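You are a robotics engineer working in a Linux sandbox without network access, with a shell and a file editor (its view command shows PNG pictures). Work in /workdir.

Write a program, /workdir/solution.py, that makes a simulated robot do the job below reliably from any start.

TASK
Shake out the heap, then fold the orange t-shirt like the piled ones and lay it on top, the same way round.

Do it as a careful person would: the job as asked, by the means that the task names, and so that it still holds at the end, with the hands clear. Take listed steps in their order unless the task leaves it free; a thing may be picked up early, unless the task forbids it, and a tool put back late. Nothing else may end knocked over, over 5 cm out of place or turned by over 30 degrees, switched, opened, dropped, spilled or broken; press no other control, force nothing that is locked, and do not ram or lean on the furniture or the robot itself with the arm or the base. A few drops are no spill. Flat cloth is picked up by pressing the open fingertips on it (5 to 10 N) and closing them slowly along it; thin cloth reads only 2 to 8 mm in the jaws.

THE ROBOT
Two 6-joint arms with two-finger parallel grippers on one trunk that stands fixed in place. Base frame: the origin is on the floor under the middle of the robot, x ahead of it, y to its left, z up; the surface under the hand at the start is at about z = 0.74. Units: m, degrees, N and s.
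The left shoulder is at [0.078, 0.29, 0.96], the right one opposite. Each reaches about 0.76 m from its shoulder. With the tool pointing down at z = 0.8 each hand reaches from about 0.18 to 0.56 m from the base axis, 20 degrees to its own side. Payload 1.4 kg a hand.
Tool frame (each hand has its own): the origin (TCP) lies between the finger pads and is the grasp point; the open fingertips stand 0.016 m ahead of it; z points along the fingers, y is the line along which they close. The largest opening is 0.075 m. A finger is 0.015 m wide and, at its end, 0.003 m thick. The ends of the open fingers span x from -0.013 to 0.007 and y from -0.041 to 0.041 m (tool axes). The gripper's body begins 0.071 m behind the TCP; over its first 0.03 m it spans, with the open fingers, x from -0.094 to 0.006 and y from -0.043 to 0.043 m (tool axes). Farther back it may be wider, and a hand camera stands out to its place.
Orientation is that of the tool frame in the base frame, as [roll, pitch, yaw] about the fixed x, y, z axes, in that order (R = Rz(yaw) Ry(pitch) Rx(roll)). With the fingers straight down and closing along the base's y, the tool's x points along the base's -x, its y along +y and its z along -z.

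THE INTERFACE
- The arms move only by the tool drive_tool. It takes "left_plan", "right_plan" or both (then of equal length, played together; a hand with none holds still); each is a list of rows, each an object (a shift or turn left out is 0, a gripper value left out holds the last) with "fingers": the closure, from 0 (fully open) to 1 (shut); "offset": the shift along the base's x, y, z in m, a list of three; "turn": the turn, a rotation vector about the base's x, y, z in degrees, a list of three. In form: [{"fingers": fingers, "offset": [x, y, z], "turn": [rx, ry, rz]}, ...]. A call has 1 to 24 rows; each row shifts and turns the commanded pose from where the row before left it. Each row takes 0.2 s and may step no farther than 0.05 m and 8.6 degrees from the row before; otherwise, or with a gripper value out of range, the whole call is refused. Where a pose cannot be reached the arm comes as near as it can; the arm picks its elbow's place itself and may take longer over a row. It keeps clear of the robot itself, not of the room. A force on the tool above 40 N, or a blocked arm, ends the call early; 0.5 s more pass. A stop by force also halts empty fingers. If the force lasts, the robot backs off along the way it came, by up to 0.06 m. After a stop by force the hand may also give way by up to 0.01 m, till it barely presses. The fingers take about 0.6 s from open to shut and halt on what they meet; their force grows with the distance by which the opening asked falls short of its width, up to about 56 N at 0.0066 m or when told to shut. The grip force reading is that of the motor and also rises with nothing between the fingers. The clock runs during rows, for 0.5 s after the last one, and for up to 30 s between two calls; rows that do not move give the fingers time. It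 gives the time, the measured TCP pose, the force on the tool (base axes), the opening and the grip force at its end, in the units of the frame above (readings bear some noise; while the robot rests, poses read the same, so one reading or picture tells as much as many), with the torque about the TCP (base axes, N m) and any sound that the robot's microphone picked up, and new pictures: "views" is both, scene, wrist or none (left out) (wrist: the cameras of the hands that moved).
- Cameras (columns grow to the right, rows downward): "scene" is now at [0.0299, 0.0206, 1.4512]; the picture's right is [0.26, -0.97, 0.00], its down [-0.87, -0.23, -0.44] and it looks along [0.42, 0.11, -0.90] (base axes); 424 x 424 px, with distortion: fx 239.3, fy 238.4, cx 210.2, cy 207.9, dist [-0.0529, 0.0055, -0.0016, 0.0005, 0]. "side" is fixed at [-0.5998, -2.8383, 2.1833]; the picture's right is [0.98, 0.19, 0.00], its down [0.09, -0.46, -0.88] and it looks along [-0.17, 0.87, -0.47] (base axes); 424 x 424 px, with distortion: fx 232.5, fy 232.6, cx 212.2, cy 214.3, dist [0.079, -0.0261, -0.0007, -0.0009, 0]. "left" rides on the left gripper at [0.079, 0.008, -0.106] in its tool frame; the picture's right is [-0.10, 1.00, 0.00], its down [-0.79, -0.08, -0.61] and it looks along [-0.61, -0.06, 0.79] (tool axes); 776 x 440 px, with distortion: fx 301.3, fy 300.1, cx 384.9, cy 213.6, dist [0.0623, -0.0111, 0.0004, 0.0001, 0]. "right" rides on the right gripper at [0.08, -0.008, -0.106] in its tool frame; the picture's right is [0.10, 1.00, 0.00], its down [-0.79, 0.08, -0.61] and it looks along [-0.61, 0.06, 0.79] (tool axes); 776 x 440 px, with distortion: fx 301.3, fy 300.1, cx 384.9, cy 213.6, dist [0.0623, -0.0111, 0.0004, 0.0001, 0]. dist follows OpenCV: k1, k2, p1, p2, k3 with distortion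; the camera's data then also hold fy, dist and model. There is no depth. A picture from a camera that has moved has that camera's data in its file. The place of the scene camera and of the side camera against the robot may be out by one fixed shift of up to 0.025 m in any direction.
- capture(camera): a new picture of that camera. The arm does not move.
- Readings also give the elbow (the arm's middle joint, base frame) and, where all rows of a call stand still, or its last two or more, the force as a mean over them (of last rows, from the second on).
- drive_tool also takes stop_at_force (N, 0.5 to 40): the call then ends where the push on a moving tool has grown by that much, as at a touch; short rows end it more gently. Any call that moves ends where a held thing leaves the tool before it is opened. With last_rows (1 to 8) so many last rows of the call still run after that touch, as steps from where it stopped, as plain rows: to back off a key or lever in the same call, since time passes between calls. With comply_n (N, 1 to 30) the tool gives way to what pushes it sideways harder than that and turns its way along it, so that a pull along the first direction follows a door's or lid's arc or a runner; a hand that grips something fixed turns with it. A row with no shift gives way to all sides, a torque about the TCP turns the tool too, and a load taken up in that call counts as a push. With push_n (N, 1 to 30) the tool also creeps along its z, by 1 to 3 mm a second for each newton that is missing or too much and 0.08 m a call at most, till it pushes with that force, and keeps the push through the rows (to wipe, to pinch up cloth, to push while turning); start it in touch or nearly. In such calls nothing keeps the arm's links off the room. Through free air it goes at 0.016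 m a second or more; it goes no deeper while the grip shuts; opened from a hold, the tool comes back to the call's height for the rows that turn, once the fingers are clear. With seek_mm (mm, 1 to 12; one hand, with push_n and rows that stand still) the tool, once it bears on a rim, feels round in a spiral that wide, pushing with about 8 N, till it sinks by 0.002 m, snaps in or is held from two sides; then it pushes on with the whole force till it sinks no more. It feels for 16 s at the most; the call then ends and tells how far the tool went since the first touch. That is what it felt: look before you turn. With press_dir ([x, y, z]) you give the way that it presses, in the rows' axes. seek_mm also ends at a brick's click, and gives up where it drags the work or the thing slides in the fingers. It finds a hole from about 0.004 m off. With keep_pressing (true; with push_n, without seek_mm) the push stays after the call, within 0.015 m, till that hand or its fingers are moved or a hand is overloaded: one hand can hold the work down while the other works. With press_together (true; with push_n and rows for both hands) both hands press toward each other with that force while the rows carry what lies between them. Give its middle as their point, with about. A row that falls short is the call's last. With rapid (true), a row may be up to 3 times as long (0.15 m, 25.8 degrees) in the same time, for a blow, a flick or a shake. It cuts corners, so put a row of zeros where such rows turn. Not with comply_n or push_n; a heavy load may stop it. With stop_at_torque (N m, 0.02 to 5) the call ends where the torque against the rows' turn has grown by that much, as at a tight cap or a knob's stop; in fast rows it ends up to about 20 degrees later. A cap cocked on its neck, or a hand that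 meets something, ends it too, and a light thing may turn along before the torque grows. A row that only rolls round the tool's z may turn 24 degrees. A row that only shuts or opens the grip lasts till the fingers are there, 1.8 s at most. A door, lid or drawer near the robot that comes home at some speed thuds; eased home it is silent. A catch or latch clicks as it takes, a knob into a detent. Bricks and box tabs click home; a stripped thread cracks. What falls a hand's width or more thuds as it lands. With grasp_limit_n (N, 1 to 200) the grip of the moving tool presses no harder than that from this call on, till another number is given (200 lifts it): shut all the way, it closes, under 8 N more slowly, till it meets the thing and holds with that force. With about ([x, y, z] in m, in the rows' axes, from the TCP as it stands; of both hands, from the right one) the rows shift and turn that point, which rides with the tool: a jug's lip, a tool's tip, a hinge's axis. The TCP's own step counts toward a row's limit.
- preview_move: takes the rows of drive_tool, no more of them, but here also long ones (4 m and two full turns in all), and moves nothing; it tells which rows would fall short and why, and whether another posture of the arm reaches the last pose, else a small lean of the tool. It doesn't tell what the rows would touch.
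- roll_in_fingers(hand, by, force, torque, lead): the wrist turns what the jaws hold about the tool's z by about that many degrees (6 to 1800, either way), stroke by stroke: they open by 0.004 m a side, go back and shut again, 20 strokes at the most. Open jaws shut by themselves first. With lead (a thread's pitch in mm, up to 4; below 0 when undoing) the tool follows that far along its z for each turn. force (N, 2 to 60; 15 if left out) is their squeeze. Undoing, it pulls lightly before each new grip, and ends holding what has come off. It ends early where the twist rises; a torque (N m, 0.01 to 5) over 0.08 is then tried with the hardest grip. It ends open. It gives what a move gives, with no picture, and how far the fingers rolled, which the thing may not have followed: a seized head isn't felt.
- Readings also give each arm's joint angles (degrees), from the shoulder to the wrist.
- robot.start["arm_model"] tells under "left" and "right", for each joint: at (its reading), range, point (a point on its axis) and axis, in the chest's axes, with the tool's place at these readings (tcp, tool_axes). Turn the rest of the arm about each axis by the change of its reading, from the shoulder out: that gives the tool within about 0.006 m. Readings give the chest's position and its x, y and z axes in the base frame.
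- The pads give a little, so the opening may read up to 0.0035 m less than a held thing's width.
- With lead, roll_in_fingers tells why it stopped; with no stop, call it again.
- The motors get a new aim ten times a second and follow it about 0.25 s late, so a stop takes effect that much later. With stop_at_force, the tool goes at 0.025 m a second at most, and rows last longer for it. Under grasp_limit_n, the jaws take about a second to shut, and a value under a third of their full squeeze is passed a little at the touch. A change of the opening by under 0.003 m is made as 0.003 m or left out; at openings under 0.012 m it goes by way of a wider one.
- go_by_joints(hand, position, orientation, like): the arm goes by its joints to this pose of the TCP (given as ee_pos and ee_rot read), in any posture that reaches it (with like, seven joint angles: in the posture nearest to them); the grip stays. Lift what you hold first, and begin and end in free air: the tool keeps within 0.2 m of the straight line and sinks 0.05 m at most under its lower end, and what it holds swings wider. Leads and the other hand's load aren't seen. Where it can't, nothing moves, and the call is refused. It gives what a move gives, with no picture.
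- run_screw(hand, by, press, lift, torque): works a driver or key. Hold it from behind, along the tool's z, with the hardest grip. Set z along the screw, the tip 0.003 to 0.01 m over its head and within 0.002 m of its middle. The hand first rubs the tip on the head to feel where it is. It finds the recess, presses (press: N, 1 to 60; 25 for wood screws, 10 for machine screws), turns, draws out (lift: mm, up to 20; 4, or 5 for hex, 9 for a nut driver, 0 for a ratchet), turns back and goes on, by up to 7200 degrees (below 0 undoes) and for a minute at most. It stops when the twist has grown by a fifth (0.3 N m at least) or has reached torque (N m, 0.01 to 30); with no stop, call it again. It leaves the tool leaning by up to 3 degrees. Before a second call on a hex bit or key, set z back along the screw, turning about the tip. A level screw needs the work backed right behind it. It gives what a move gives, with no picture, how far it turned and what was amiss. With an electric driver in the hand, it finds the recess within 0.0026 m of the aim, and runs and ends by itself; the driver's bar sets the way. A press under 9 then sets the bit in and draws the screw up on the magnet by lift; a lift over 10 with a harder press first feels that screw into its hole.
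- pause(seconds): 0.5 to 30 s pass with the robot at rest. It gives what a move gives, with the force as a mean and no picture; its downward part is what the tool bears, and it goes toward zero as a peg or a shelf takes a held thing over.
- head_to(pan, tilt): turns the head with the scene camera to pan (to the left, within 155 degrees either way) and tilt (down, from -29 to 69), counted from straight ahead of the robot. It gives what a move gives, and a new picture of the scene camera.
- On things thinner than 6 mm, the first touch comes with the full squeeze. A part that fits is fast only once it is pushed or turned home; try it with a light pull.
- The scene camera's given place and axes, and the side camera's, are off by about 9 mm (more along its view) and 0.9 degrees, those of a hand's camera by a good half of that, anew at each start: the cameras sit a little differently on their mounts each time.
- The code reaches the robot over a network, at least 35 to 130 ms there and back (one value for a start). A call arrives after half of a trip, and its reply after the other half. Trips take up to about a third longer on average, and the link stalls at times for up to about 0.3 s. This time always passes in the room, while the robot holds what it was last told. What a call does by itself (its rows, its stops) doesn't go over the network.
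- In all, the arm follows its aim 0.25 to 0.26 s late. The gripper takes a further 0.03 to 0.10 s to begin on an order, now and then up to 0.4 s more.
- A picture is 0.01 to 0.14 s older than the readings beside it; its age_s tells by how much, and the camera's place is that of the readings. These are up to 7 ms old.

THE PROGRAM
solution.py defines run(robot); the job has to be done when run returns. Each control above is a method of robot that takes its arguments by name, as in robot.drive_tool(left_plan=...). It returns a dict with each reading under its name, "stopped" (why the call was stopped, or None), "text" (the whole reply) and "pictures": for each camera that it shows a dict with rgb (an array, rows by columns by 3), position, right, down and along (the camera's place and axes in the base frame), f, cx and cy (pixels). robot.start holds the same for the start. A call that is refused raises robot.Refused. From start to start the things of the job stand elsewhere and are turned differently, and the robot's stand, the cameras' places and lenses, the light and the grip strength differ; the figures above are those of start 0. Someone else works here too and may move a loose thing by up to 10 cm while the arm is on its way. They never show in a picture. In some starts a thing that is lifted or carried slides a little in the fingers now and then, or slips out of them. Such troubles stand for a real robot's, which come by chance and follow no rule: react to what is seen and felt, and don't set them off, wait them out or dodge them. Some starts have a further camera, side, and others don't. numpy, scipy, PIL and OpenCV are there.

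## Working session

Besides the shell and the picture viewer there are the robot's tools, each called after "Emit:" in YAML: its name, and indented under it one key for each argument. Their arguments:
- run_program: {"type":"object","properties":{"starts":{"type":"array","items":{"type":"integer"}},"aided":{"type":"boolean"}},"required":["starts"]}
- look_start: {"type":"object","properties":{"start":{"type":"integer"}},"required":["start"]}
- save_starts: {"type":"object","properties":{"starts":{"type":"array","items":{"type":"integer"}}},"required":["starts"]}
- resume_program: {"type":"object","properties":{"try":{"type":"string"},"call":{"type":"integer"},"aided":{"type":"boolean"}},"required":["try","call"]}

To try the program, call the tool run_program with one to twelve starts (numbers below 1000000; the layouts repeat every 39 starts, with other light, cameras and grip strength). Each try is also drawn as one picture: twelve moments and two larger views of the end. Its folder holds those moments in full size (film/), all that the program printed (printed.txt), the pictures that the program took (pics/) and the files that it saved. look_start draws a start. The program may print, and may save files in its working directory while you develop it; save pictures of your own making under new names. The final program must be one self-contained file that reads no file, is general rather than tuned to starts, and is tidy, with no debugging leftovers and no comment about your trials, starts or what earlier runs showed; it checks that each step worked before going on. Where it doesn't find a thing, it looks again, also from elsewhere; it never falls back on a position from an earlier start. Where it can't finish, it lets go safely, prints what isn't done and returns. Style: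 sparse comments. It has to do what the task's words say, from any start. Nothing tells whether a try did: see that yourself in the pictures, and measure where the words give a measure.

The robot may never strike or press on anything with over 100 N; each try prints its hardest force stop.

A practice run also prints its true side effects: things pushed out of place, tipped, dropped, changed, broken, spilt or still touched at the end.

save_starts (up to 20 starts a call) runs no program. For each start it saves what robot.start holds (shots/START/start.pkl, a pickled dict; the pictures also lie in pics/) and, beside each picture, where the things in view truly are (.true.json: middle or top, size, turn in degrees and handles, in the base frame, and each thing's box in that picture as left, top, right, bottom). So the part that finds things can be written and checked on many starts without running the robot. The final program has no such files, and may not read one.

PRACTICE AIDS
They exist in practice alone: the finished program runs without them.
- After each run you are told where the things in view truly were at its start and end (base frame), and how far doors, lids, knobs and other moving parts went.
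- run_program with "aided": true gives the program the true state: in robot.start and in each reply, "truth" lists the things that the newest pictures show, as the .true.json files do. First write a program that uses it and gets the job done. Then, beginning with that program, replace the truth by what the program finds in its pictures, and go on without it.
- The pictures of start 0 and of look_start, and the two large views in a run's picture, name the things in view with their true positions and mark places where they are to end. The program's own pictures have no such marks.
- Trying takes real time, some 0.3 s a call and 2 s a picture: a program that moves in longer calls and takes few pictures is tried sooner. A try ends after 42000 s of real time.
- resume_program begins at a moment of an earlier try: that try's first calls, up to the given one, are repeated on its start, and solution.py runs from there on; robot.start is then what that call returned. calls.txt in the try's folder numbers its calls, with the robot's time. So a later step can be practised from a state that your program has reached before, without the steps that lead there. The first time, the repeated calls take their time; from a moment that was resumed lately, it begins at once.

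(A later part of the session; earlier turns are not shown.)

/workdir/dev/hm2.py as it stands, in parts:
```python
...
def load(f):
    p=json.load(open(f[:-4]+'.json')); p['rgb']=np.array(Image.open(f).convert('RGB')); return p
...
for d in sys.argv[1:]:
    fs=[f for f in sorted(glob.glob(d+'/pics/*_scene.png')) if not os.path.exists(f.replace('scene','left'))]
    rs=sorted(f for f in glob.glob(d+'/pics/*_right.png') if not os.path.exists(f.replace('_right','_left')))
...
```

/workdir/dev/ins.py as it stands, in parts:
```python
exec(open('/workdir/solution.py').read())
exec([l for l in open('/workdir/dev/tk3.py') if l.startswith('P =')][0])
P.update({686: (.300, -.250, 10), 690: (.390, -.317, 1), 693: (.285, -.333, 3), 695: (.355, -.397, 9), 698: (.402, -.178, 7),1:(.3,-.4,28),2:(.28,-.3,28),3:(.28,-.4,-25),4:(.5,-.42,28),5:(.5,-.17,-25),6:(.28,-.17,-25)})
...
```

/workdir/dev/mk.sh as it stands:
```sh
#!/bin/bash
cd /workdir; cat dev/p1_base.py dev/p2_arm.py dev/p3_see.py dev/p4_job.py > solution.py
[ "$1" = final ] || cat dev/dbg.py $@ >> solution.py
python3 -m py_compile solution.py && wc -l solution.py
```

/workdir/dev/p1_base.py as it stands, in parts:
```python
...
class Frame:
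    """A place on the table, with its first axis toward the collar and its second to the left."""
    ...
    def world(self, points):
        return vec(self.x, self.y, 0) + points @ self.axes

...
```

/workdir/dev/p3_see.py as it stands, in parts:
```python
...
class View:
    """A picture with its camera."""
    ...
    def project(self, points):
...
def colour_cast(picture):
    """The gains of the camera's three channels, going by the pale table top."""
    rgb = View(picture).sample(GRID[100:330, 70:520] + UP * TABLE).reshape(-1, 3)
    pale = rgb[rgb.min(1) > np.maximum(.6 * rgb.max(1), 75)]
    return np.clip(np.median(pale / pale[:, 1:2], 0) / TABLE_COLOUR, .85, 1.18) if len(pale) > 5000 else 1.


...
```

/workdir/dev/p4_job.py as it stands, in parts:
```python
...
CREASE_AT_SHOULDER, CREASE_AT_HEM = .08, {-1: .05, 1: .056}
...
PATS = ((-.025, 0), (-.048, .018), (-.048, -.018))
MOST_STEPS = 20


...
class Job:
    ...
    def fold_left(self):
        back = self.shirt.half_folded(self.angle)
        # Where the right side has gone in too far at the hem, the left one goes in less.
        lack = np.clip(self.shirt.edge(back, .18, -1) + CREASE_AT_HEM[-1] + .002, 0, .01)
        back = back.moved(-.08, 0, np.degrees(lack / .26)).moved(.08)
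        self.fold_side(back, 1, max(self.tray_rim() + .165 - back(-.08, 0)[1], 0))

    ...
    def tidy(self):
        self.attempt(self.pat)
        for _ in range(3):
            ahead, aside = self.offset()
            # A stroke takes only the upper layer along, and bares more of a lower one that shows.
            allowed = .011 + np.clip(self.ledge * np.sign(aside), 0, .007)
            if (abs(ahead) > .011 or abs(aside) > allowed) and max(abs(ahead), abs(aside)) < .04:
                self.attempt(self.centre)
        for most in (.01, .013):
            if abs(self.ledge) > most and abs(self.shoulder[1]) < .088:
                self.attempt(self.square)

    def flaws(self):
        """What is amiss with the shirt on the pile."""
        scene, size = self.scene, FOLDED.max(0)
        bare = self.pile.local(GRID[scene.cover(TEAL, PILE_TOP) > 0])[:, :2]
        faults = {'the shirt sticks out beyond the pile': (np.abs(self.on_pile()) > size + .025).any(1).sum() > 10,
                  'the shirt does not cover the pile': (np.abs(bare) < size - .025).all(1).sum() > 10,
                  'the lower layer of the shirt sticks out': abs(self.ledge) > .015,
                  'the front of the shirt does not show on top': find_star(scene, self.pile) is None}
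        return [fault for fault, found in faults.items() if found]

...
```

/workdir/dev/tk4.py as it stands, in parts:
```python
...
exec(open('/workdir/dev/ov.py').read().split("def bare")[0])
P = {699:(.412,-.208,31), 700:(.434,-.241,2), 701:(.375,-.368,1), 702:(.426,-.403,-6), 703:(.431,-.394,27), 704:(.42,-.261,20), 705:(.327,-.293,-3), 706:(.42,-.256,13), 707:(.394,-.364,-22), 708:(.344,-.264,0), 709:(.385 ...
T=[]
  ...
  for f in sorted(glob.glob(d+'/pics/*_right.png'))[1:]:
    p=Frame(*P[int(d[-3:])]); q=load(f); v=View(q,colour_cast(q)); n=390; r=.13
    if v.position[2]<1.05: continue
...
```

```bash
cd /workdir && cp solution.py dev/final_119.py && cp dev/p4_job.py dev/p4_119.py && python3 - <<'EOF'
for f in ('dev/tk3.py','dev/tk4.py'):
    s=open(f).read()
    s=s.replace("722:(.381,-.333,-4)}","722:(.381,-.333,-4),723:(.357,-.358,-10),724:(.386,-.226,11),725:(.296,-.242,9),726:(.335,-.4,10),727:(.314,-.289,1),728:(.365,-.405,-13),729:(.39,-.317,1),730:(.42,-.228,-27),731:(.385,-.164,14),732:(.285,-.333,3),733:(.344,-.212,11),734:(.352,-.393,9)}")
    open(f,'w').write(s)
EOF
python3 dev/hm2.py runs/119_start* && cp m.png m3.png; python3 dev/tk3.py runs/119_start*; python3 dev/fin.py 119 $(seq 723 734); for d in runs/119_start*; do n=0; for f in $d/pics/*_right.png; do [ -e ${f/_right/_left} ] || n=$((n+1)); done; echo -n "${d: -3}:$n "; done
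```

```text
723 packet 170 x 154 strip 336 widths sh 165 mid 134 hem 108
724 packet 183 x 158 strip 337 widths sh 173 mid 138 hem 102
725 packet 171 x 154 strip 340 widths sh 164 mid 135 hem 103
726 packet 184 x 155 strip 347 widths sh 166 mid 133 hem 108
727 packet 183 x 158 strip 343 widths sh 170 mid 141 hem 110
728 packet 174 x 144 strip 339 widths sh 152 mid 126 hem 99
729 packet 181 x 152 strip 334 widths sh 161 mid 134 hem 102
730 packet 183 x 149 strip 337 widths sh 155 mid 131 hem 107
731 packet 195 x 151 strip 345 widths sh 149 mid 126 hem 117
732 packet 170 x 150 strip 341 widths sh 157 mid 128 hem 99
733 packet 181 x 151 strip 351 widths sh 155 mid 136 hem 111
734 packet 183 x 162 strip 344 widths sh 171 mid 144 hem 113
723 [-72. -76.] [92. 91.] [165. 166.] [0, 0]
724 [ -72. -100.] [88. 71.] [160. 171.] [0, 0]
725 [-81. -88.] [85. 79.] [166. 167.] [0, 0]
726 [-82. -78.] [88. 85.] [170. 163.] [0, 0]
727 [-77. -88.] [89. 84.] [166. 172.] [0, 2]
728 [-85. -85.] [83. 70.] [167. 155.] [0, 1]
729 [-69. -82.] [85. 84.] [154. 167.] [2, 0]
730 [-79. -82.] [92. 78.] [171. 160.] [1, 2]
731 [-80. -79.] [88. 92.] [168. 171.] [14, 3]
732 [-81. -79.] [78. 85.] [158. 164.] [2, 0]
733 [-79. -97.] [90. 69.] [168. 166.] [0, 6]
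734 [-76. -94.] [93. 75.] [169. 169.] [1, 0]
 723 beyond near -16 far  -5 right -11 left   5 | size 155 x 152 (176 x 158) fill 0.88 turn  -0 star [-28.   7.] 
 724 beyond near -11 far  -2 right   6 left   0 | size 163 x 165 (176 x 158) fill 0.87 turn  -2 star [-15.   7.] 
 725 beyond near   1 far  -9 right  -2 left  -6 | size 167 x 150 (176 x 158) fill 0.91 turn  -4 star [-37.  -2.] 
 726 beyond near   4 far   2 right  -1 left   2 | size 182 x 159 (176 x 158) fill 0.91 turn  -2 star [-27.   7.] 
 727 beyond near  -2 far   8 right  11 left   6 | size 181 x 175 (176 x 158) fill 0.89 turn   4 star [-18.  -4.] 
 728 beyond near  -0 far -12 right   4 left -12 | size 164 x 150 (176 x 158) fill 0.93 turn   1 star [-31.  -6.] 
 729 beyond near   0 far  -7 right  -1 left   3 | size 169 x 160 (176 x 158) fill 0.89 turn  -1 star [-26.   3.] 
 730 beyond near -10 far  -5 right   1 left  -3 | size 161 x 156 (176 x 158) fill 0.90 turn  -2 star [-14.   2.] 
 731 beyond near   1 far   0 right  -7 left  23 | size 178 x 174 (176 x 158) fill 0.87 turn  -1 star [-15.  -0.] 
 732 beyond near  -2 far  -3 right  -6 left  -0 | size 171 x 152 (176 x 158) fill 0.90 turn   1 star [-24.   5.] 
 733 beyond near   7 far   1 right  13 left -14 | size 184 x 157 (176 x 158) fill 0.91 turn  -2 star [-20.  -7.] 
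 734 beyond near   3 far   4 right  10 left  -6 | size 183 x 162 (176 x 158) fill 0.84 turn  -6 star [-20.   4.] 
723:1 724:1 725:1 726:1 727:1 728:1 729:2 730:1 731:2 732:1 733:2 734:1 
```

View /workdir/m2.png

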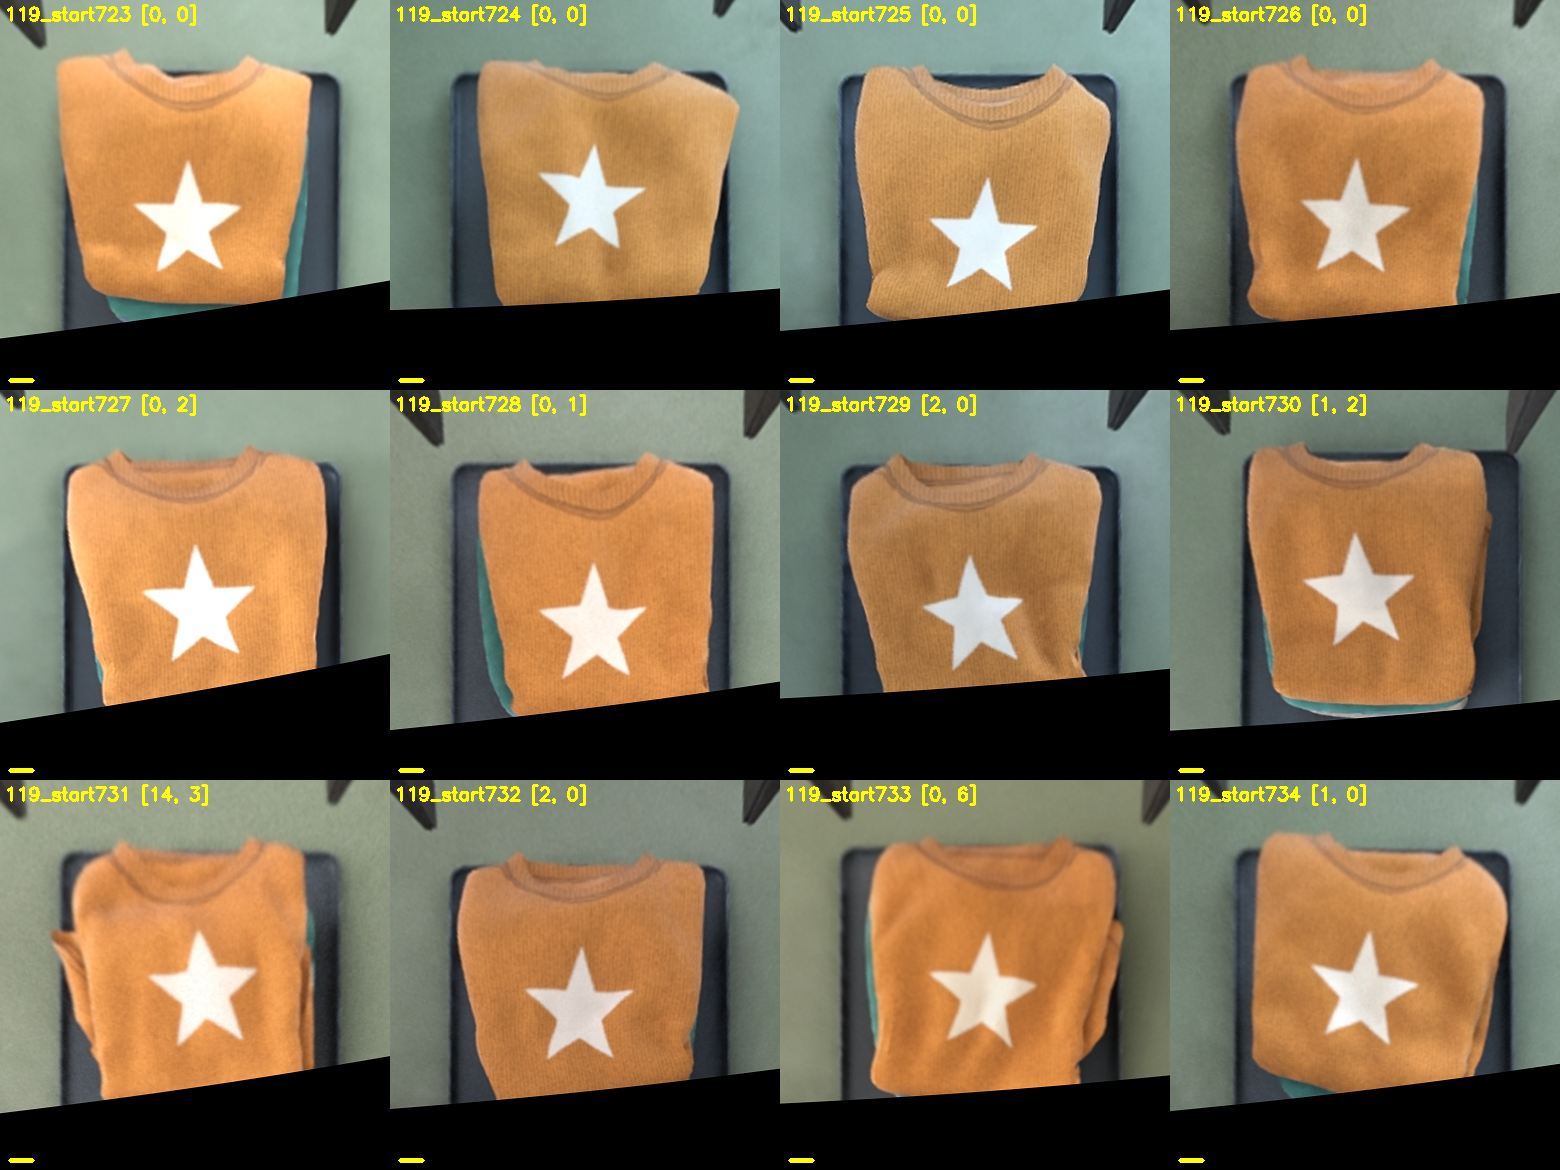

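View /workdir/m.png

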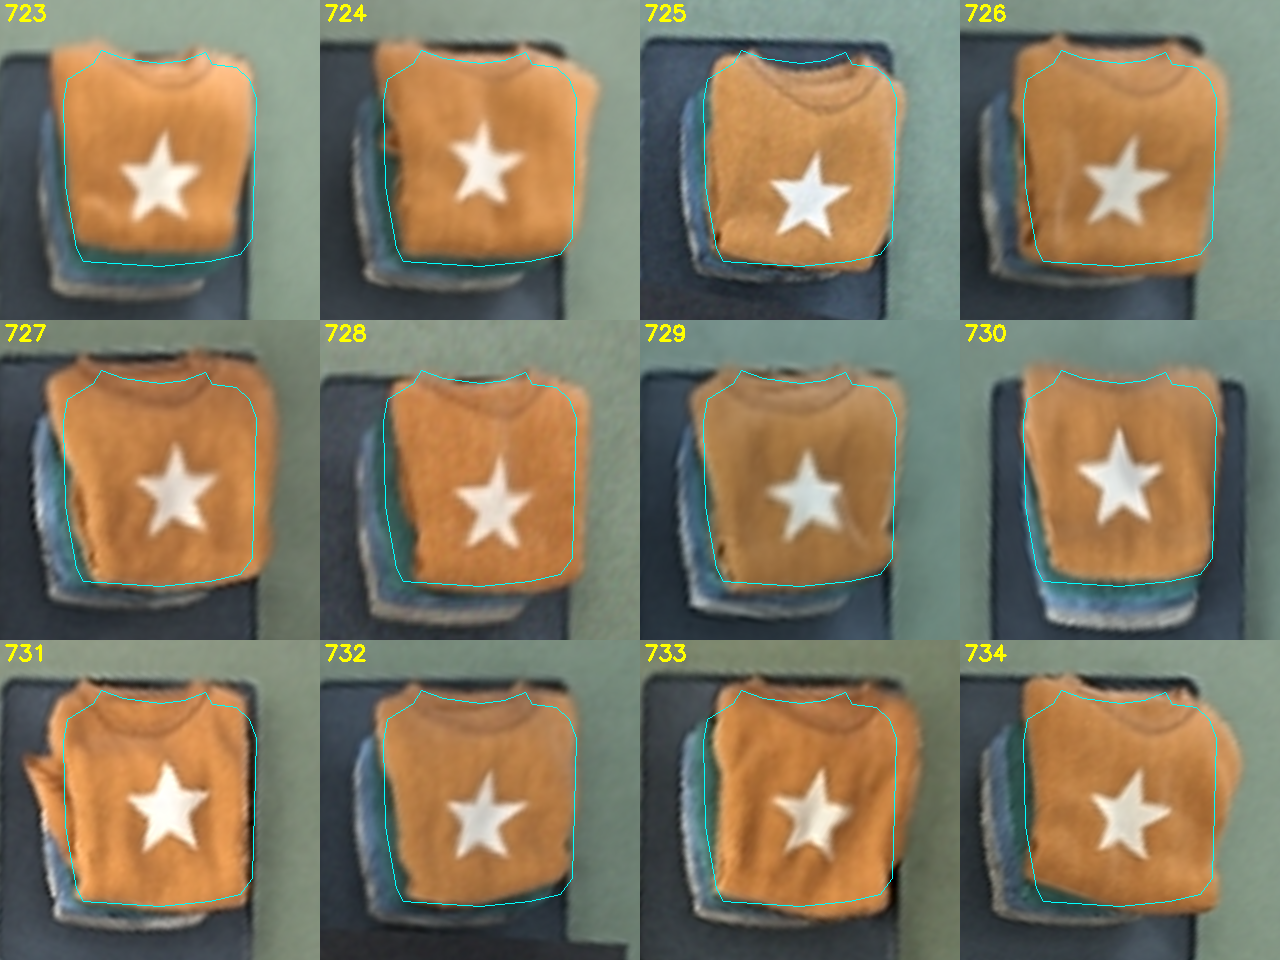

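View /workdir/m3.png

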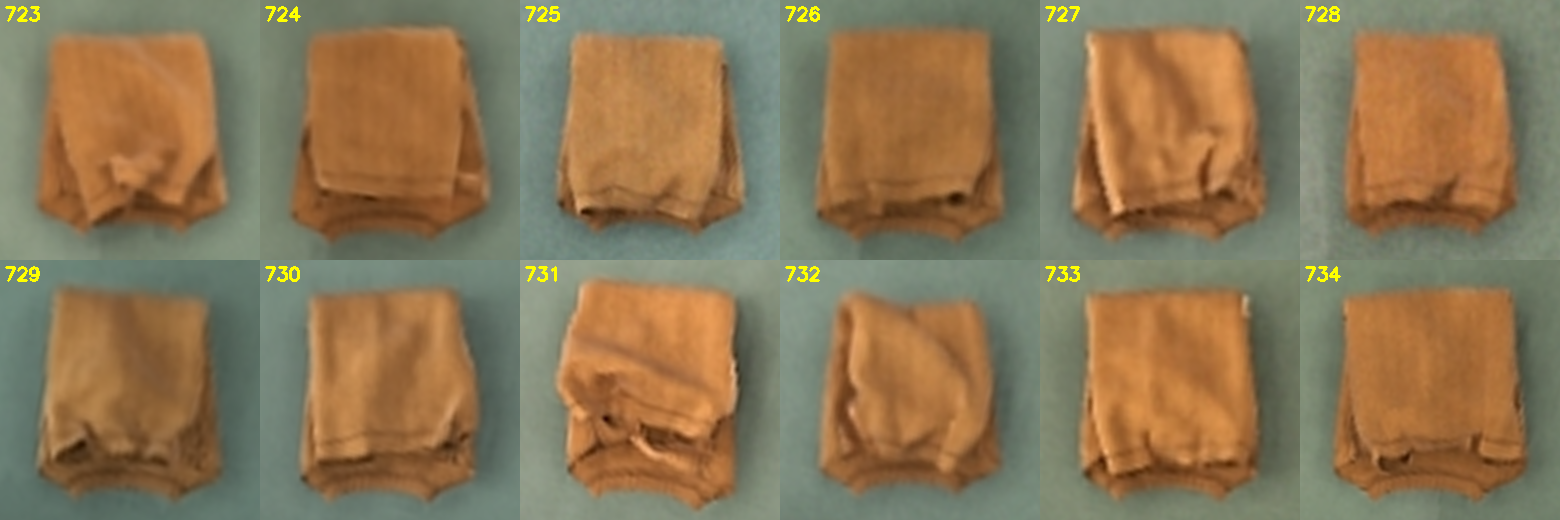

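```bash
cd /workdir && ls runs/119_start731/pics/*.png | xargs -n1 basename | tr '\n' ' '; python3 - <<'EOF'
exec(open('/workdir/dev/hm2.py').read().split("T=[]")[0])
T=[]
for d in ('/workdir/runs/119_start731',):
  for f in sorted(glob.glob(d+'/pics/*_scene.png'))[5:]:
    p=load(f); v=View(p,colour_cast(p)); fr=Frame(.43,.13,0); n=310; r=.27
    a,b=np.meshgrid(np.linspace(r,-r,n),np.linspace(r,-r,n),indexing='ij')
    im=cv2.remap(p['rgb'],v.project(fr.world(np.dstack([a,b,0*a+.75]))).astype(np.float32),None,cv2.INTER_CUBIC)
    cv2.putText(im,os.path.basename(f)[:3],(4,20),0,.6,(255,255,0),2); T.append(im)
T=T[:20]
while len(T)%5: T.append(T[0]*0)
Image.fromarray(np.vstack([np.hstack(T[i:i+5]) for i in range(0,len(T),5)])).save('/workdir/m.png')
EOF
```

```text
000_left.png 000_right.png 000_scene.png 000_side.png 002_scene.png 003_left.png 003_right.png 007_scene.png 017_scene.png 021_left.png 021_right.png 021_scene.png 023_left.png 023_right.png 026_left.png 026_right.png 039_scene.png 050_scene.png 060_scene.png 063_left.png 063_right.png 063_scene.png 065_left.png 065_right.png 068_left.png 068_right.png 071_scene.png 076_scene.png 080_left.png 080_right.png 080_scene.png 082_left.png 082_right.png 084_scene.png 085_scene.png 089_scene.png 092_left.png 092_right.png 092_scene.png 094_left.png 094_right.png 105_scene.png 108_left.png 108_right.png 108_scene.png 110_left.png 110_right.png 113_scene.png 116_left.png 116_right.png 121_left.png 121_right.png 129_scene.png 142_right.png 144_scene.png 150_right.png 152_scene.png 
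```

View /workdir/m.png

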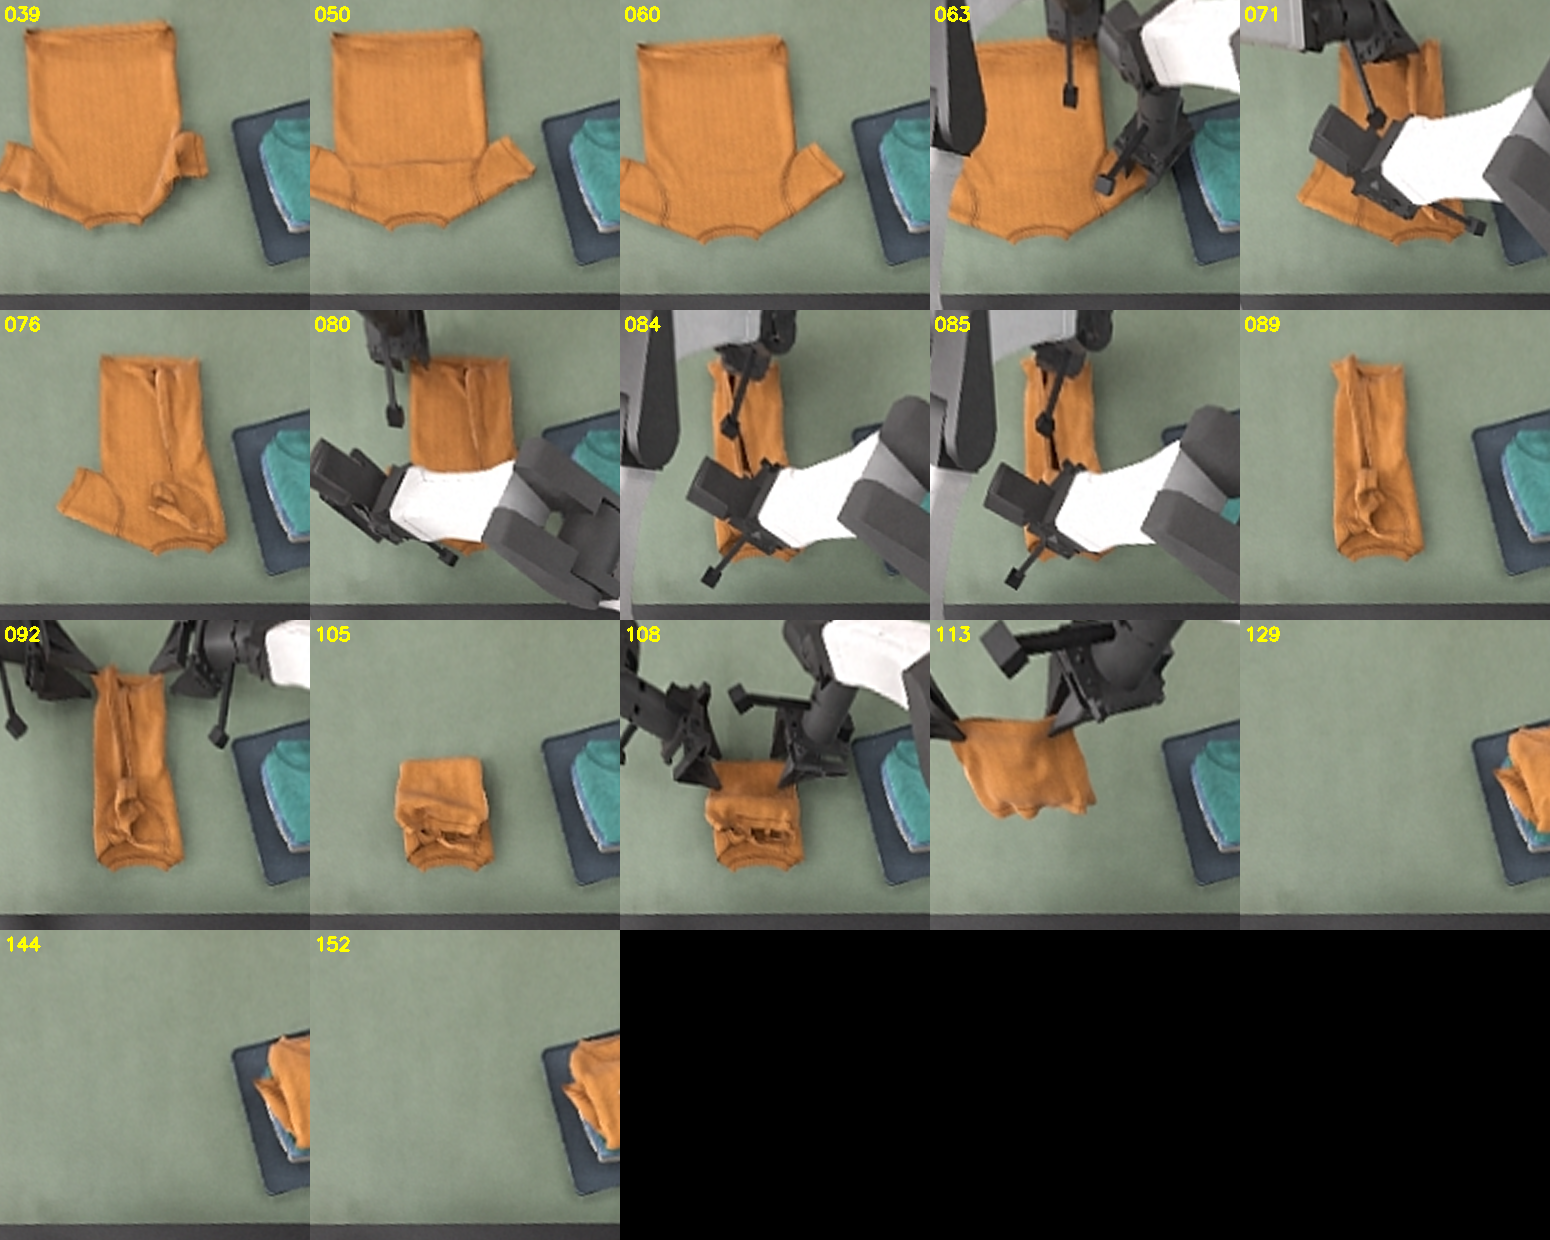

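```bash
cd /workdir && python3 - <<'EOF'
s=open('dev/p4_job.py').read()
def rep(a,b):
    global s
    assert s.count(a)==1,a
    s=s.replace(a,b)
rep("MOST_STEPS = 20\n","MOST_LEDGE = .012  # from above, a drooping corner looks shorter than it is\nMOST_STEPS = 20\n")
rep("for most in (.01, .013):","for most in (MOST_LEDGE - .002, MOST_LEDGE):")
rep("abs(self.ledge) > .015,","abs(self.ledge) > MOST_LEDGE,")
rep("+ CREASE_AT_HEM[-1] + .002, 0, .01)","+ CREASE_AT_HEM[-1] + .002, 0, .006)")
open('dev/p4_job.py','w').write(s)
EOF
bash dev/mk.sh final; diff solution.py dev/final_119.py
```

```text
1414 solution.py
823d822
< MOST_LEDGE = .012  # from above, a drooping corner looks shorter than it is
1206c1205
<         lack = np.clip(self.shirt.edge(back, .18, -1) + CREASE_AT_HEM[-1] + .002, 0, .006)
---
>         lack = np.clip(self.shirt.edge(back, .18, -1) + CREASE_AT_HEM[-1] + .002, 0, .01)
1369c1368
<         for most in (MOST_LEDGE - .002, MOST_LEDGE):
---
>         for most in (.01, .013):
1379c1378
<                   'the lower layer of the shirt sticks out': abs(self.ledge) > MOST_LEDGE,
---
>                   'the lower layer of the shirt sticks out': abs(self.ledge) > .015,
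```

Emit:
run_program:
  starts: [735,736,737,739,740,743,750,753,755,758,759,770]

```text
start 735: the program ran to its end; ended at 293 s after 122 calls; force stops 0; side effects: none; picture: runs/120_start735/film.png
truly, at the start (base frame, m): orange baby t-shirt middle [0.385, 0.068, 0.742], its own corners (two of the hem, then the upper outer ends) [[0.234, 0.237, 0.742], [0.18, -0.027, 0.744], [0.43, -0.154, 0.743], [0.513, 0.256, 0.743]], the middle of its top edge [0.543, 0.036, 0.742], 100% lying open; folded teal t-shirt middle [0.299, -0.385, 0.794], turned -90.0 degrees; folded blue t-shirt middle [0.303, -0.383, 0.774], turned -89.0 degrees; folded cream t-shirt middle [0.299, -0.387, 0.754], turned -91.0 degrees; clothes tray middle [0.3, -0.384, 0.746], turned -90.0 degrees
truly, at the end (base frame, m): orange baby t-shirt middle [0.293, -0.383, 0.817], its own corners (two of the hem, then the upper outer ends) [[0.347, -0.342, 0.811], [0.331, -0.421, 0.82], [0.344, -0.366, 0.81], [0.328, -0.393, 0.805]], the middle of its top edge [0.393, -0.366, 0.8], 32% lying open; folded teal t-shirt middle [0.299, -0.385, 0.794], turned -90.0 degrees; folded blue t-shirt middle [0.303, -0.383, 0.774], turned -89.0 degrees; folded cream t-shirt middle [0.299, -0.387, 0.754], turned -91.0 degrees; clothes tray middle [0.3, -0.384, 0.746], turned -90.0 degrees

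start 736: the program ran to its end; ended at 287 s after 121 calls; force stops 0; side effects: none; picture: runs/120_start736/film.png
truly, at the start (base frame, m): orange baby t-shirt middle [0.371, 0.065, 0.742], its own corners (two of the hem, then the upper outer ends) [[0.182, 0.191, 0.742], [0.195, -0.078, 0.744], [0.468, -0.14, 0.743], [0.448, 0.278, 0.743]], the middle of its top edge [0.531, 0.073, 0.742], 100% lying open; folded teal t-shirt middle [0.328, -0.349, 0.794], turned -81.0 degrees; folded blue t-shirt middle [0.332, -0.342, 0.774], turned -81.0 degrees; folded cream t-shirt middle [0.33, -0.345, 0.754], turned -82.0 degrees; clothes tray middle [0.328, -0.348, 0.746], turned -81.0 degrees
truly, at the end (base frame, m): orange baby t-shirt middle [0.327, -0.348, 0.819], its own corners (two of the hem, then the upper outer ends) [[0.392, -0.305, 0.819], [0.377, -0.373, 0.808], [0.357, -0.322, 0.829], [0.337, -0.349, 0.816]], the middle of its top edge [0.418, -0.336, 0.801], 28% lying open; folded teal t-shirt middle [0.327, -0.349, 0.794], turned -81.0 degrees; folded blue t-shirt middle [0.332, -0.342, 0.774], turned -81.0 degrees; folded cream t-shirt middle [0.33, -0.345, 0.754], turned -82.0 degrees; clothes tray middle [0.328, -0.348, 0.746], turned -81.0 degrees

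start 737: the program ran to its end; ended at 300 s after 118 calls; force stops 0; side effects: none; picture: runs/120_start737/film.png
truly, at the start (base frame, m): orange baby t-shirt middle [0.383, 0.26, 0.742], its own corners (two of the hem, then the upper outer ends) [[0.196, 0.389, 0.742], [0.205, 0.12, 0.744], [0.477, 0.054, 0.743], [0.463, 0.472, 0.743]], the middle of its top edge [0.543, 0.265, 0.742], 100% lying open; folded teal t-shirt middle [0.398, -0.169, 0.794], turned -84.0 degrees; folded blue t-shirt middle [0.403, -0.163, 0.774], turned -83.0 degrees; folded cream t-shirt middle [0.401, -0.168, 0.754], turned -85.0 degrees; clothes tray middle [0.399, -0.168, 0.746], turned -84.0 degrees
truly, at the end (base frame, m): orange baby t-shirt middle [0.391, -0.173, 0.817], its own corners (two of the hem, then the upper outer ends) [[0.424, -0.124, 0.809], [0.437, -0.188, 0.809], [0.422, -0.185, 0.818], [0.393, -0.166, 0.813]], the middle of its top edge [0.493, -0.153, 0.793], 31% lying open

start 739: the program ran to its end; ended at 282 s after 113 calls; force stops 0; side effects: none; picture: runs/120_start739/film.png
truly, at the start (base frame, m): orange baby t-shirt middle [0.428, 0.211, 0.742], its own corners (two of the hem, then the upper outer ends) [[0.247, 0.348, 0.742], [0.244, 0.079, 0.744], [0.513, 0.001, 0.743], [0.518, 0.419, 0.743]], the middle of its top edge [0.588, 0.209, 0.742], 100% lying open; folded teal t-shirt middle [0.434, -0.241, 0.794], turned -88.0 degrees; folded blue t-shirt middle [0.439, -0.238, 0.774], turned -87.0 degrees; folded cream t-shirt middle [0.436, -0.242, 0.754], turned -88.0 degrees; clothes tray middle [0.435, -0.241, 0.746], turned -88.0 degrees
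truly, at the end (base frame, m): orange baby t-shirt middle [0.425, -0.243, 0.819], its own corners (two of the hem, then the upper outer ends) [[0.486, -0.211, 0.815], [0.491, -0.254, 0.824], [0.45, -0.24, 0.831], [0.427, -0.233, 0.812]], the middle of its top edge [0.503, -0.236, 0.806], 27% lying open

start 740: the program ran to its end; ended at 317 s after 132 calls; force stops 0; side effects: none; picture: runs/120_start740/film.png
truly, at the start (base frame, m): orange baby t-shirt middle [0.462, 0.041, 0.742], its own corners (two of the hem, then the upper outer ends) [[0.275, 0.17, 0.742], [0.284, -0.099, 0.744], [0.556, -0.165, 0.743], [0.543, 0.253, 0.743]], the middle of its top edge [0.622, 0.046, 0.742], 100% lying open; folded teal t-shirt middle [0.374, -0.368, 0.794], turned -89.0 degrees; folded blue t-shirt middle [0.379, -0.366, 0.774], turned -89.0 degrees; folded cream t-shirt middle [0.375, -0.37, 0.754], turned -90.0 degrees; clothes tray middle [0.375, -0.367, 0.746], turned -89.0 degrees
truly, at the end (base frame, m): orange baby t-shirt middle [0.365, -0.373, 0.818], its own corners (two of the hem, then the upper outer ends) [[0.438, -0.37, 0.811], [0.428, -0.379, 0.813], [0.384, -0.358, 0.824], [0.373, -0.351, 0.814]], the middle of its top edge [0.454, -0.355, 0.806], 28% lying open; folded teal t-shirt middle [0.374, -0.368, 0.794], turned -89.0 degrees; folded blue t-shirt middle [0.379, -0.366, 0.774], turned -89.0 degrees; folded cream t-shirt middle [0.375, -0.37, 0.754], turned -90.0 degrees; clothes tray middle [0.375, -0.367, 0.746], turned -89.0 degrees

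start 743: the program ran to its end; ended at 281 s after 113 calls; force stops 0; side effects: none; picture: runs/120_start743/film.png
truly, at the start (base frame, m): orange baby t-shirt middle [0.505, 0.198, 0.742], its own corners (two of the hem, then the upper outer ends) [[0.307, 0.31, 0.742], [0.341, 0.043, 0.744], [0.617, 0.002, 0.743], [0.566, 0.417, 0.743]], the middle of its top edge [0.664, 0.218, 0.742], 100% lying open; folded teal t-shirt middle [0.42, -0.262, 0.794], turned -70.0 degrees; folded blue t-shirt middle [0.422, -0.254, 0.774], turned -70.0 degrees; folded cream t-shirt middle [0.421, -0.258, 0.754], turned -71.0 degrees; clothes tray middle [0.42, -0.261, 0.746], turned -71.0 degrees
truly, at the end (base frame, m): orange baby t-shirt middle [0.421, -0.265, 0.818], its own corners (two of the hem, then the upper outer ends) [[0.452, -0.231, 0.806], [0.467, -0.299, 0.82], [0.453, -0.239, 0.812], [0.429, -0.233, 0.814]], the middle of its top edge [0.515, -0.242, 0.788], 31% lying open; folded teal t-shirt middle [0.419, -0.262, 0.794], turned -70.0 degrees

start 750: the program ran to its end; ended at 315 s after 131 calls; force stops 0; side effects: none; picture: runs/120_start750/film.png
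truly, at the start (base frame, m): orange baby t-shirt middle [0.414, 0.086, 0.742], its own corners (two of the hem, then the upper outer ends) [[0.194, 0.138, 0.742], [0.301, -0.109, 0.744], [0.578, -0.071, 0.743], [0.412, 0.313, 0.743]], the middle of its top edge [0.562, 0.15, 0.742], 100% lying open; folded teal t-shirt middle [0.389, -0.307, 0.794], turned -104.0 degrees; folded blue t-shirt middle [0.391, -0.315, 0.774], turned -103.0 degrees; folded cream t-shirt middle [0.388, -0.317, 0.754], turned -105.0 degrees; clothes tray middle [0.39, -0.307, 0.746], turned -104.0 degrees
truly, at the end (base frame, m): orange baby t-shirt middle [0.389, -0.315, 0.818], its own corners (two of the hem, then the upper outer ends) [[0.456, -0.262, 0.813], [0.426, -0.382, 0.809], [0.408, -0.322, 0.815], [0.429, -0.302, 0.805]], the middle of its top edge [0.479, -0.341, 0.791], 30% lying open; folded teal t-shirt middle [0.388, -0.307, 0.794], turned -104.0 degrees; folded blue t-shirt middle [0.391, -0.315, 0.774], turned -103.0 degrees; folded cream t-shirt middle [0.388, -0.317, 0.754], turned -105.0 degrees; clothes tray middle [0.39, -0.307, 0.746], turned -104.0 degrees

start 753: the program ran to its end; ended at 277 s after 114 calls; force stops 0; side effects: none; picture: runs/120_start753/film.png
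truly, at the start (base frame, m): orange baby t-shirt middle [0.427, 0.252, 0.742], its own corners (two of the hem, then the upper outer ends) [[0.304, 0.442, 0.742], [0.21, 0.19, 0.744], [0.436, 0.025, 0.743], [0.583, 0.417, 0.743]], the middle of its top edge [0.578, 0.195, 0.742], 100% lying open; folded teal t-shirt middle [0.368, -0.177, 0.794], turned -100.0 degrees; folded blue t-shirt middle [0.371, -0.183, 0.774], turned -99.0 degrees; folded cream t-shirt middle [0.368, -0.186, 0.754], turned -101.0 degrees; clothes tray middle [0.369, -0.176, 0.746], turned -100.0 degrees
truly, at the end (base frame, m): orange baby t-shirt middle [0.369, -0.179, 0.817], its own corners (two of the hem, then the upper outer ends) [[0.44, -0.155, 0.813], [0.428, -0.22, 0.809], [0.402, -0.164, 0.819], [0.372, -0.198, 0.809]], the middle of its top edge [0.458, -0.183, 0.802], 28% lying open
truly, parts that move: pizza box lid turns from 90 (shut) to 0 (open) degrees: 0 at the start, 0 to 0 on the way, 0 at the end

start 755: the program ran to its end; ended at 257 s after 109 calls; force stops 0; side effects: none; picture: runs/120_start755/film.png
truly, at the start (base frame, m): orange baby t-shirt middle [0.467, 0.064, 0.742], its own corners (two of the hem, then the upper outer ends) [[0.28, 0.192, 0.742], [0.289, -0.077, 0.744], [0.561, -0.142, 0.743], [0.547, 0.276, 0.743]], the middle of its top edge [0.627, 0.07, 0.742], 100% lying open; folded teal t-shirt middle [0.372, -0.405, 0.794], turned -64.0 degrees; folded blue t-shirt middle [0.374, -0.4, 0.774], turned -64.0 degrees; folded cream t-shirt middle [0.373, -0.403, 0.754], turned -65.0 degrees; clothes tray middle [0.373, -0.404, 0.746], turned -64.0 degrees
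truly, at the end (base frame, m): orange baby t-shirt middle [0.377, -0.402, 0.818], its own corners (two of the hem, then the upper outer ends) [[0.412, -0.36, 0.815], [0.442, -0.416, 0.809], [0.402, -0.38, 0.829], [0.385, -0.394, 0.814]], the middle of its top edge [0.455, -0.36, 0.791], 29% lying open; folded teal t-shirt middle [0.372, -0.405, 0.794], turned -64.0 degrees; folded blue t-shirt middle [0.374, -0.4, 0.774], turned -64.0 degrees; folded cream t-shirt middle [0.373, -0.403, 0.754], turned -65.0 degrees; clothes tray middle [0.373, -0.404, 0.746], turned -64.0 degrees

start 758: the program ran to its end; ended at 301 s after 120 calls; force stops 0; side effects: none; picture: runs/120_start758/film.png
truly, at the start (base frame, m): orange baby t-shirt middle [0.426, 0.028, 0.742], its own corners (two of the hem, then the upper outer ends) [[0.237, 0.154, 0.742], [0.25, -0.115, 0.744], [0.523, -0.177, 0.743], [0.503, 0.241, 0.743]], the middle of its top edge [0.586, 0.036, 0.742], 100% lying open; folded teal t-shirt middle [0.324, -0.377, 0.794], turned -72.0 degrees; folded blue t-shirt middle [0.327, -0.37, 0.774], turned -72.0 degrees; folded cream t-shirt middle [0.326, -0.374, 0.754], turned -73.0 degrees; clothes tray middle [0.325, -0.376, 0.746], turned -72.0 degrees
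truly, at the end (base frame, m): orange baby t-shirt middle [0.332, -0.38, 0.818], its own corners (two of the hem, then the upper outer ends) [[0.381, -0.355, 0.816], [0.405, -0.413, 0.807], [0.334, -0.365, 0.825], [0.36, -0.308, 0.814]], the middle of its top edge [0.415, -0.354, 0.794], 27% lying open; folded teal t-shirt middle [0.324, -0.377, 0.794], turned -72.0 degrees; folded blue t-shirt middle [0.327, -0.37, 0.774], turned -72.0 degrees; folded cream t-shirt middle [0.326, -0.374, 0.754], turned -73.0 degrees; clothes tray middle [0.325, -0.376, 0.746], turned -72.0 degrees

start 759: the program ran to its end; ended at 280 s after 114 calls; force stops 0; side effects: none; picture: runs/120_start759/film.png
truly, at the start (base frame, m): orange baby t-shirt middle [0.4, 0.163, 0.742], its own corners (two of the hem, then the upper outer ends) [[0.211, 0.289, 0.742], [0.225, 0.02, 0.744], [0.498, -0.041, 0.743], [0.476, 0.376, 0.743]], the middle of its top edge [0.56, 0.171, 0.742], 100% lying open; folded teal t-shirt middle [0.401, -0.278, 0.794], turned -81.0 degrees; folded blue t-shirt middle [0.405, -0.271, 0.774], turned -81.0 degrees; folded cream t-shirt middle [0.403, -0.275, 0.754], turned -82.0 degrees; clothes tray middle [0.402, -0.277, 0.746], turned -81.0 degrees
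truly, at the end (base frame, m): orange baby t-shirt middle [0.398, -0.277, 0.818], its own corners (two of the hem, then the upper outer ends) [[0.441, -0.225, 0.809], [0.458, -0.294, 0.815], [0.437, -0.262, 0.82], [0.394, -0.266, 0.809]], the middle of its top edge [0.492, -0.267, 0.804], 30% lying open; folded teal t-shirt middle [0.401, -0.278, 0.794], turned -81.0 degrees; folded blue t-shirt middle [0.405, -0.271, 0.774], turned -81.0 degrees; folded cream t-shirt middle [0.403, -0.275, 0.754], turned -82.0 degrees; clothes tray middle [0.402, -0.277, 0.746], turned -81.0 degrees

start 770: the program ran to its end; ended at 310 s after 123 calls; force stops 0; side effects: none; picture: runs/120_start770/film.png
truly, at the start (base frame, m): orange baby t-shirt middle [0.403, 0.232, 0.742], its own corners (two of the hem, then the upper outer ends) [[0.278, 0.42, 0.742], [0.187, 0.167, 0.744], [0.415, 0.005, 0.743], [0.557, 0.399, 0.743]], the middle of its top edge [0.555, 0.177, 0.742], 100% lying open; folded teal t-shirt middle [0.385, -0.164, 0.794], turned -76.0 degrees; folded blue t-shirt middle [0.389, -0.157, 0.774], turned -75.0 degrees; folded cream t-shirt middle [0.387, -0.16, 0.754], turned -76.0 degrees; clothes tray middle [0.386, -0.163, 0.746], turned -76.0 degrees
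truly, at the end (base frame, m): orange baby t-shirt middle [0.388, -0.17, 0.819], its own corners (two of the hem, then the upper outer ends) [[0.447, -0.129, 0.814], [0.461, -0.2, 0.814], [0.43, -0.144, 0.83], [0.389, -0.161, 0.809]], the middle of its top edge [0.471, -0.149, 0.805], 27% lying open
```

```bash
cd /workdir && cp solution.py dev/final_120.py && python3 - <<'EOF'
for f in ('dev/tk3.py','dev/tk4.py'):
    s=open(f).read()
    s=s.replace("734:(.352,-.393,9)}","734:(.352,-.393,9),735:(.299,-.385,0),736:(.328,-.349,9),737:(.398,-.169,6)}").replace("P[int(d[-3:])]","P[(int(d[-3:])-699)%39+699]")
    open(f,'w').write(s)
EOF
python3 dev/tk3.py runs/120_start*; python3 dev/fin.py 120 735 736 737 739 740 743 750 753 755 758 759 770; for d in runs/120_start*; do n=0; for f in $d/pics/*_right.png; do [ -e ${f/_right/_left} ] || n=$((n+1)); done; g=0; for f in $d/pics/*_scene.png; do [ -e ${f/_scene/_left} ] && g=$((g+1)); done; echo -n "${d: -3}:$n/$((g-1)) "; done
```

```text
735 [-81. -81.] [91. 89.] [172. 170.] [0, 4]
736 [-64. -82.] [88. 77.] [152. 158.] [0, 0]
737 [-70. -82.] [88. 82.] [158. 164.] [0, 2]
739 [-82. -79.] [87. 87.] [169. 166.] [0, 5]
740 [-88. -81.] [86. 84.] [174. 165.] [0, 0]
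743 [-74. -93.] [90. 72.] [164. 166.] [2, 0]
750 [-81. -92.] [90. 74.] [171. 166.] [0, 6]
753 [-75. -79.] [89. 85.] [164. 164.] [0, 2]
755 [-65. -81.] [90. 77.] [155. 158.] [2, 2]
758 [-65. -87.] [94. 70.] [159. 156.] [0, 0]
759 [-68. -88.] [87. 84.] [154. 172.] [0, 0]
770 [-74. -87.] [90. 72.] [164. 158.] [1, 0]
 735 beyond near   3 far   5 right   1 left  21 | size 184 x 180 (176 x 158) fill 0.84 turn   6 star [-16.   8.] 
 736 beyond near  -4 far  -1 right  -1 left  -7 | size 172 x 150 (176 x 158) fill 0.89 turn  -2 star [-22.   2.] 
 737 beyond near   6 far  -2 right   1 left   6 | size 180 x 165 (176 x 158) fill 0.91 turn   2 star [-14.  -2.] 
 739 beyond near  -0 far -14 right  -6 left   3 | size 162 x 155 (176 x 158) fill 0.88 turn   7 star [-36.   0.] 
 740 beyond near  -1 far  -2 right   3 left   6 | size 173 x 168 (176 x 158) fill 0.88 turn   0 star [-24.  -6.] 
 743 beyond near  -3 far   2 right  12 left -11 | size 175 x 159 (176 x 158) fill 0.90 turn  -7 star [-8. -5.] 
 750 beyond near  -7 far  -3 right   6 left  -5 | size 166 x 159 (176 x 158) fill 0.88 turn   0 star [-11.  -7.] 
 753 beyond near -10 far  -7 right  -2 left   5 | size 159 x 161 (176 x 158) fill 0.90 turn   3 star [-24.   0.] 
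 755 beyond near  -9 far  -0 right  -5 left  -2 | size 167 x 151 (176 x 158) fill 0.90 turn   3 star [-12.   3.] 
 758 beyond near -11 far   3 right   6 left -11 | size 168 x 152 (176 x 158) fill 0.89 turn  -1 star [-16.  -5.] 
 759 beyond near  -4 far  -4 right  -2 left  -2 | size 168 x 154 (176 x 158) fill 0.94 turn  -2 star [-27.  -2.] 
 770 beyond near  -9 far  -5 right   2 left  -6 | size 162 x 154 (176 x 158) fill 0.90 turn  -1 star [-24.  -6.] 
735:1/5 736:1/5 737:1/5 739:1/6 740:1/7 743:1/5 750:2/5 753:1/6 755:1/5 758:1/5 759:1/5 770:1/5 
```

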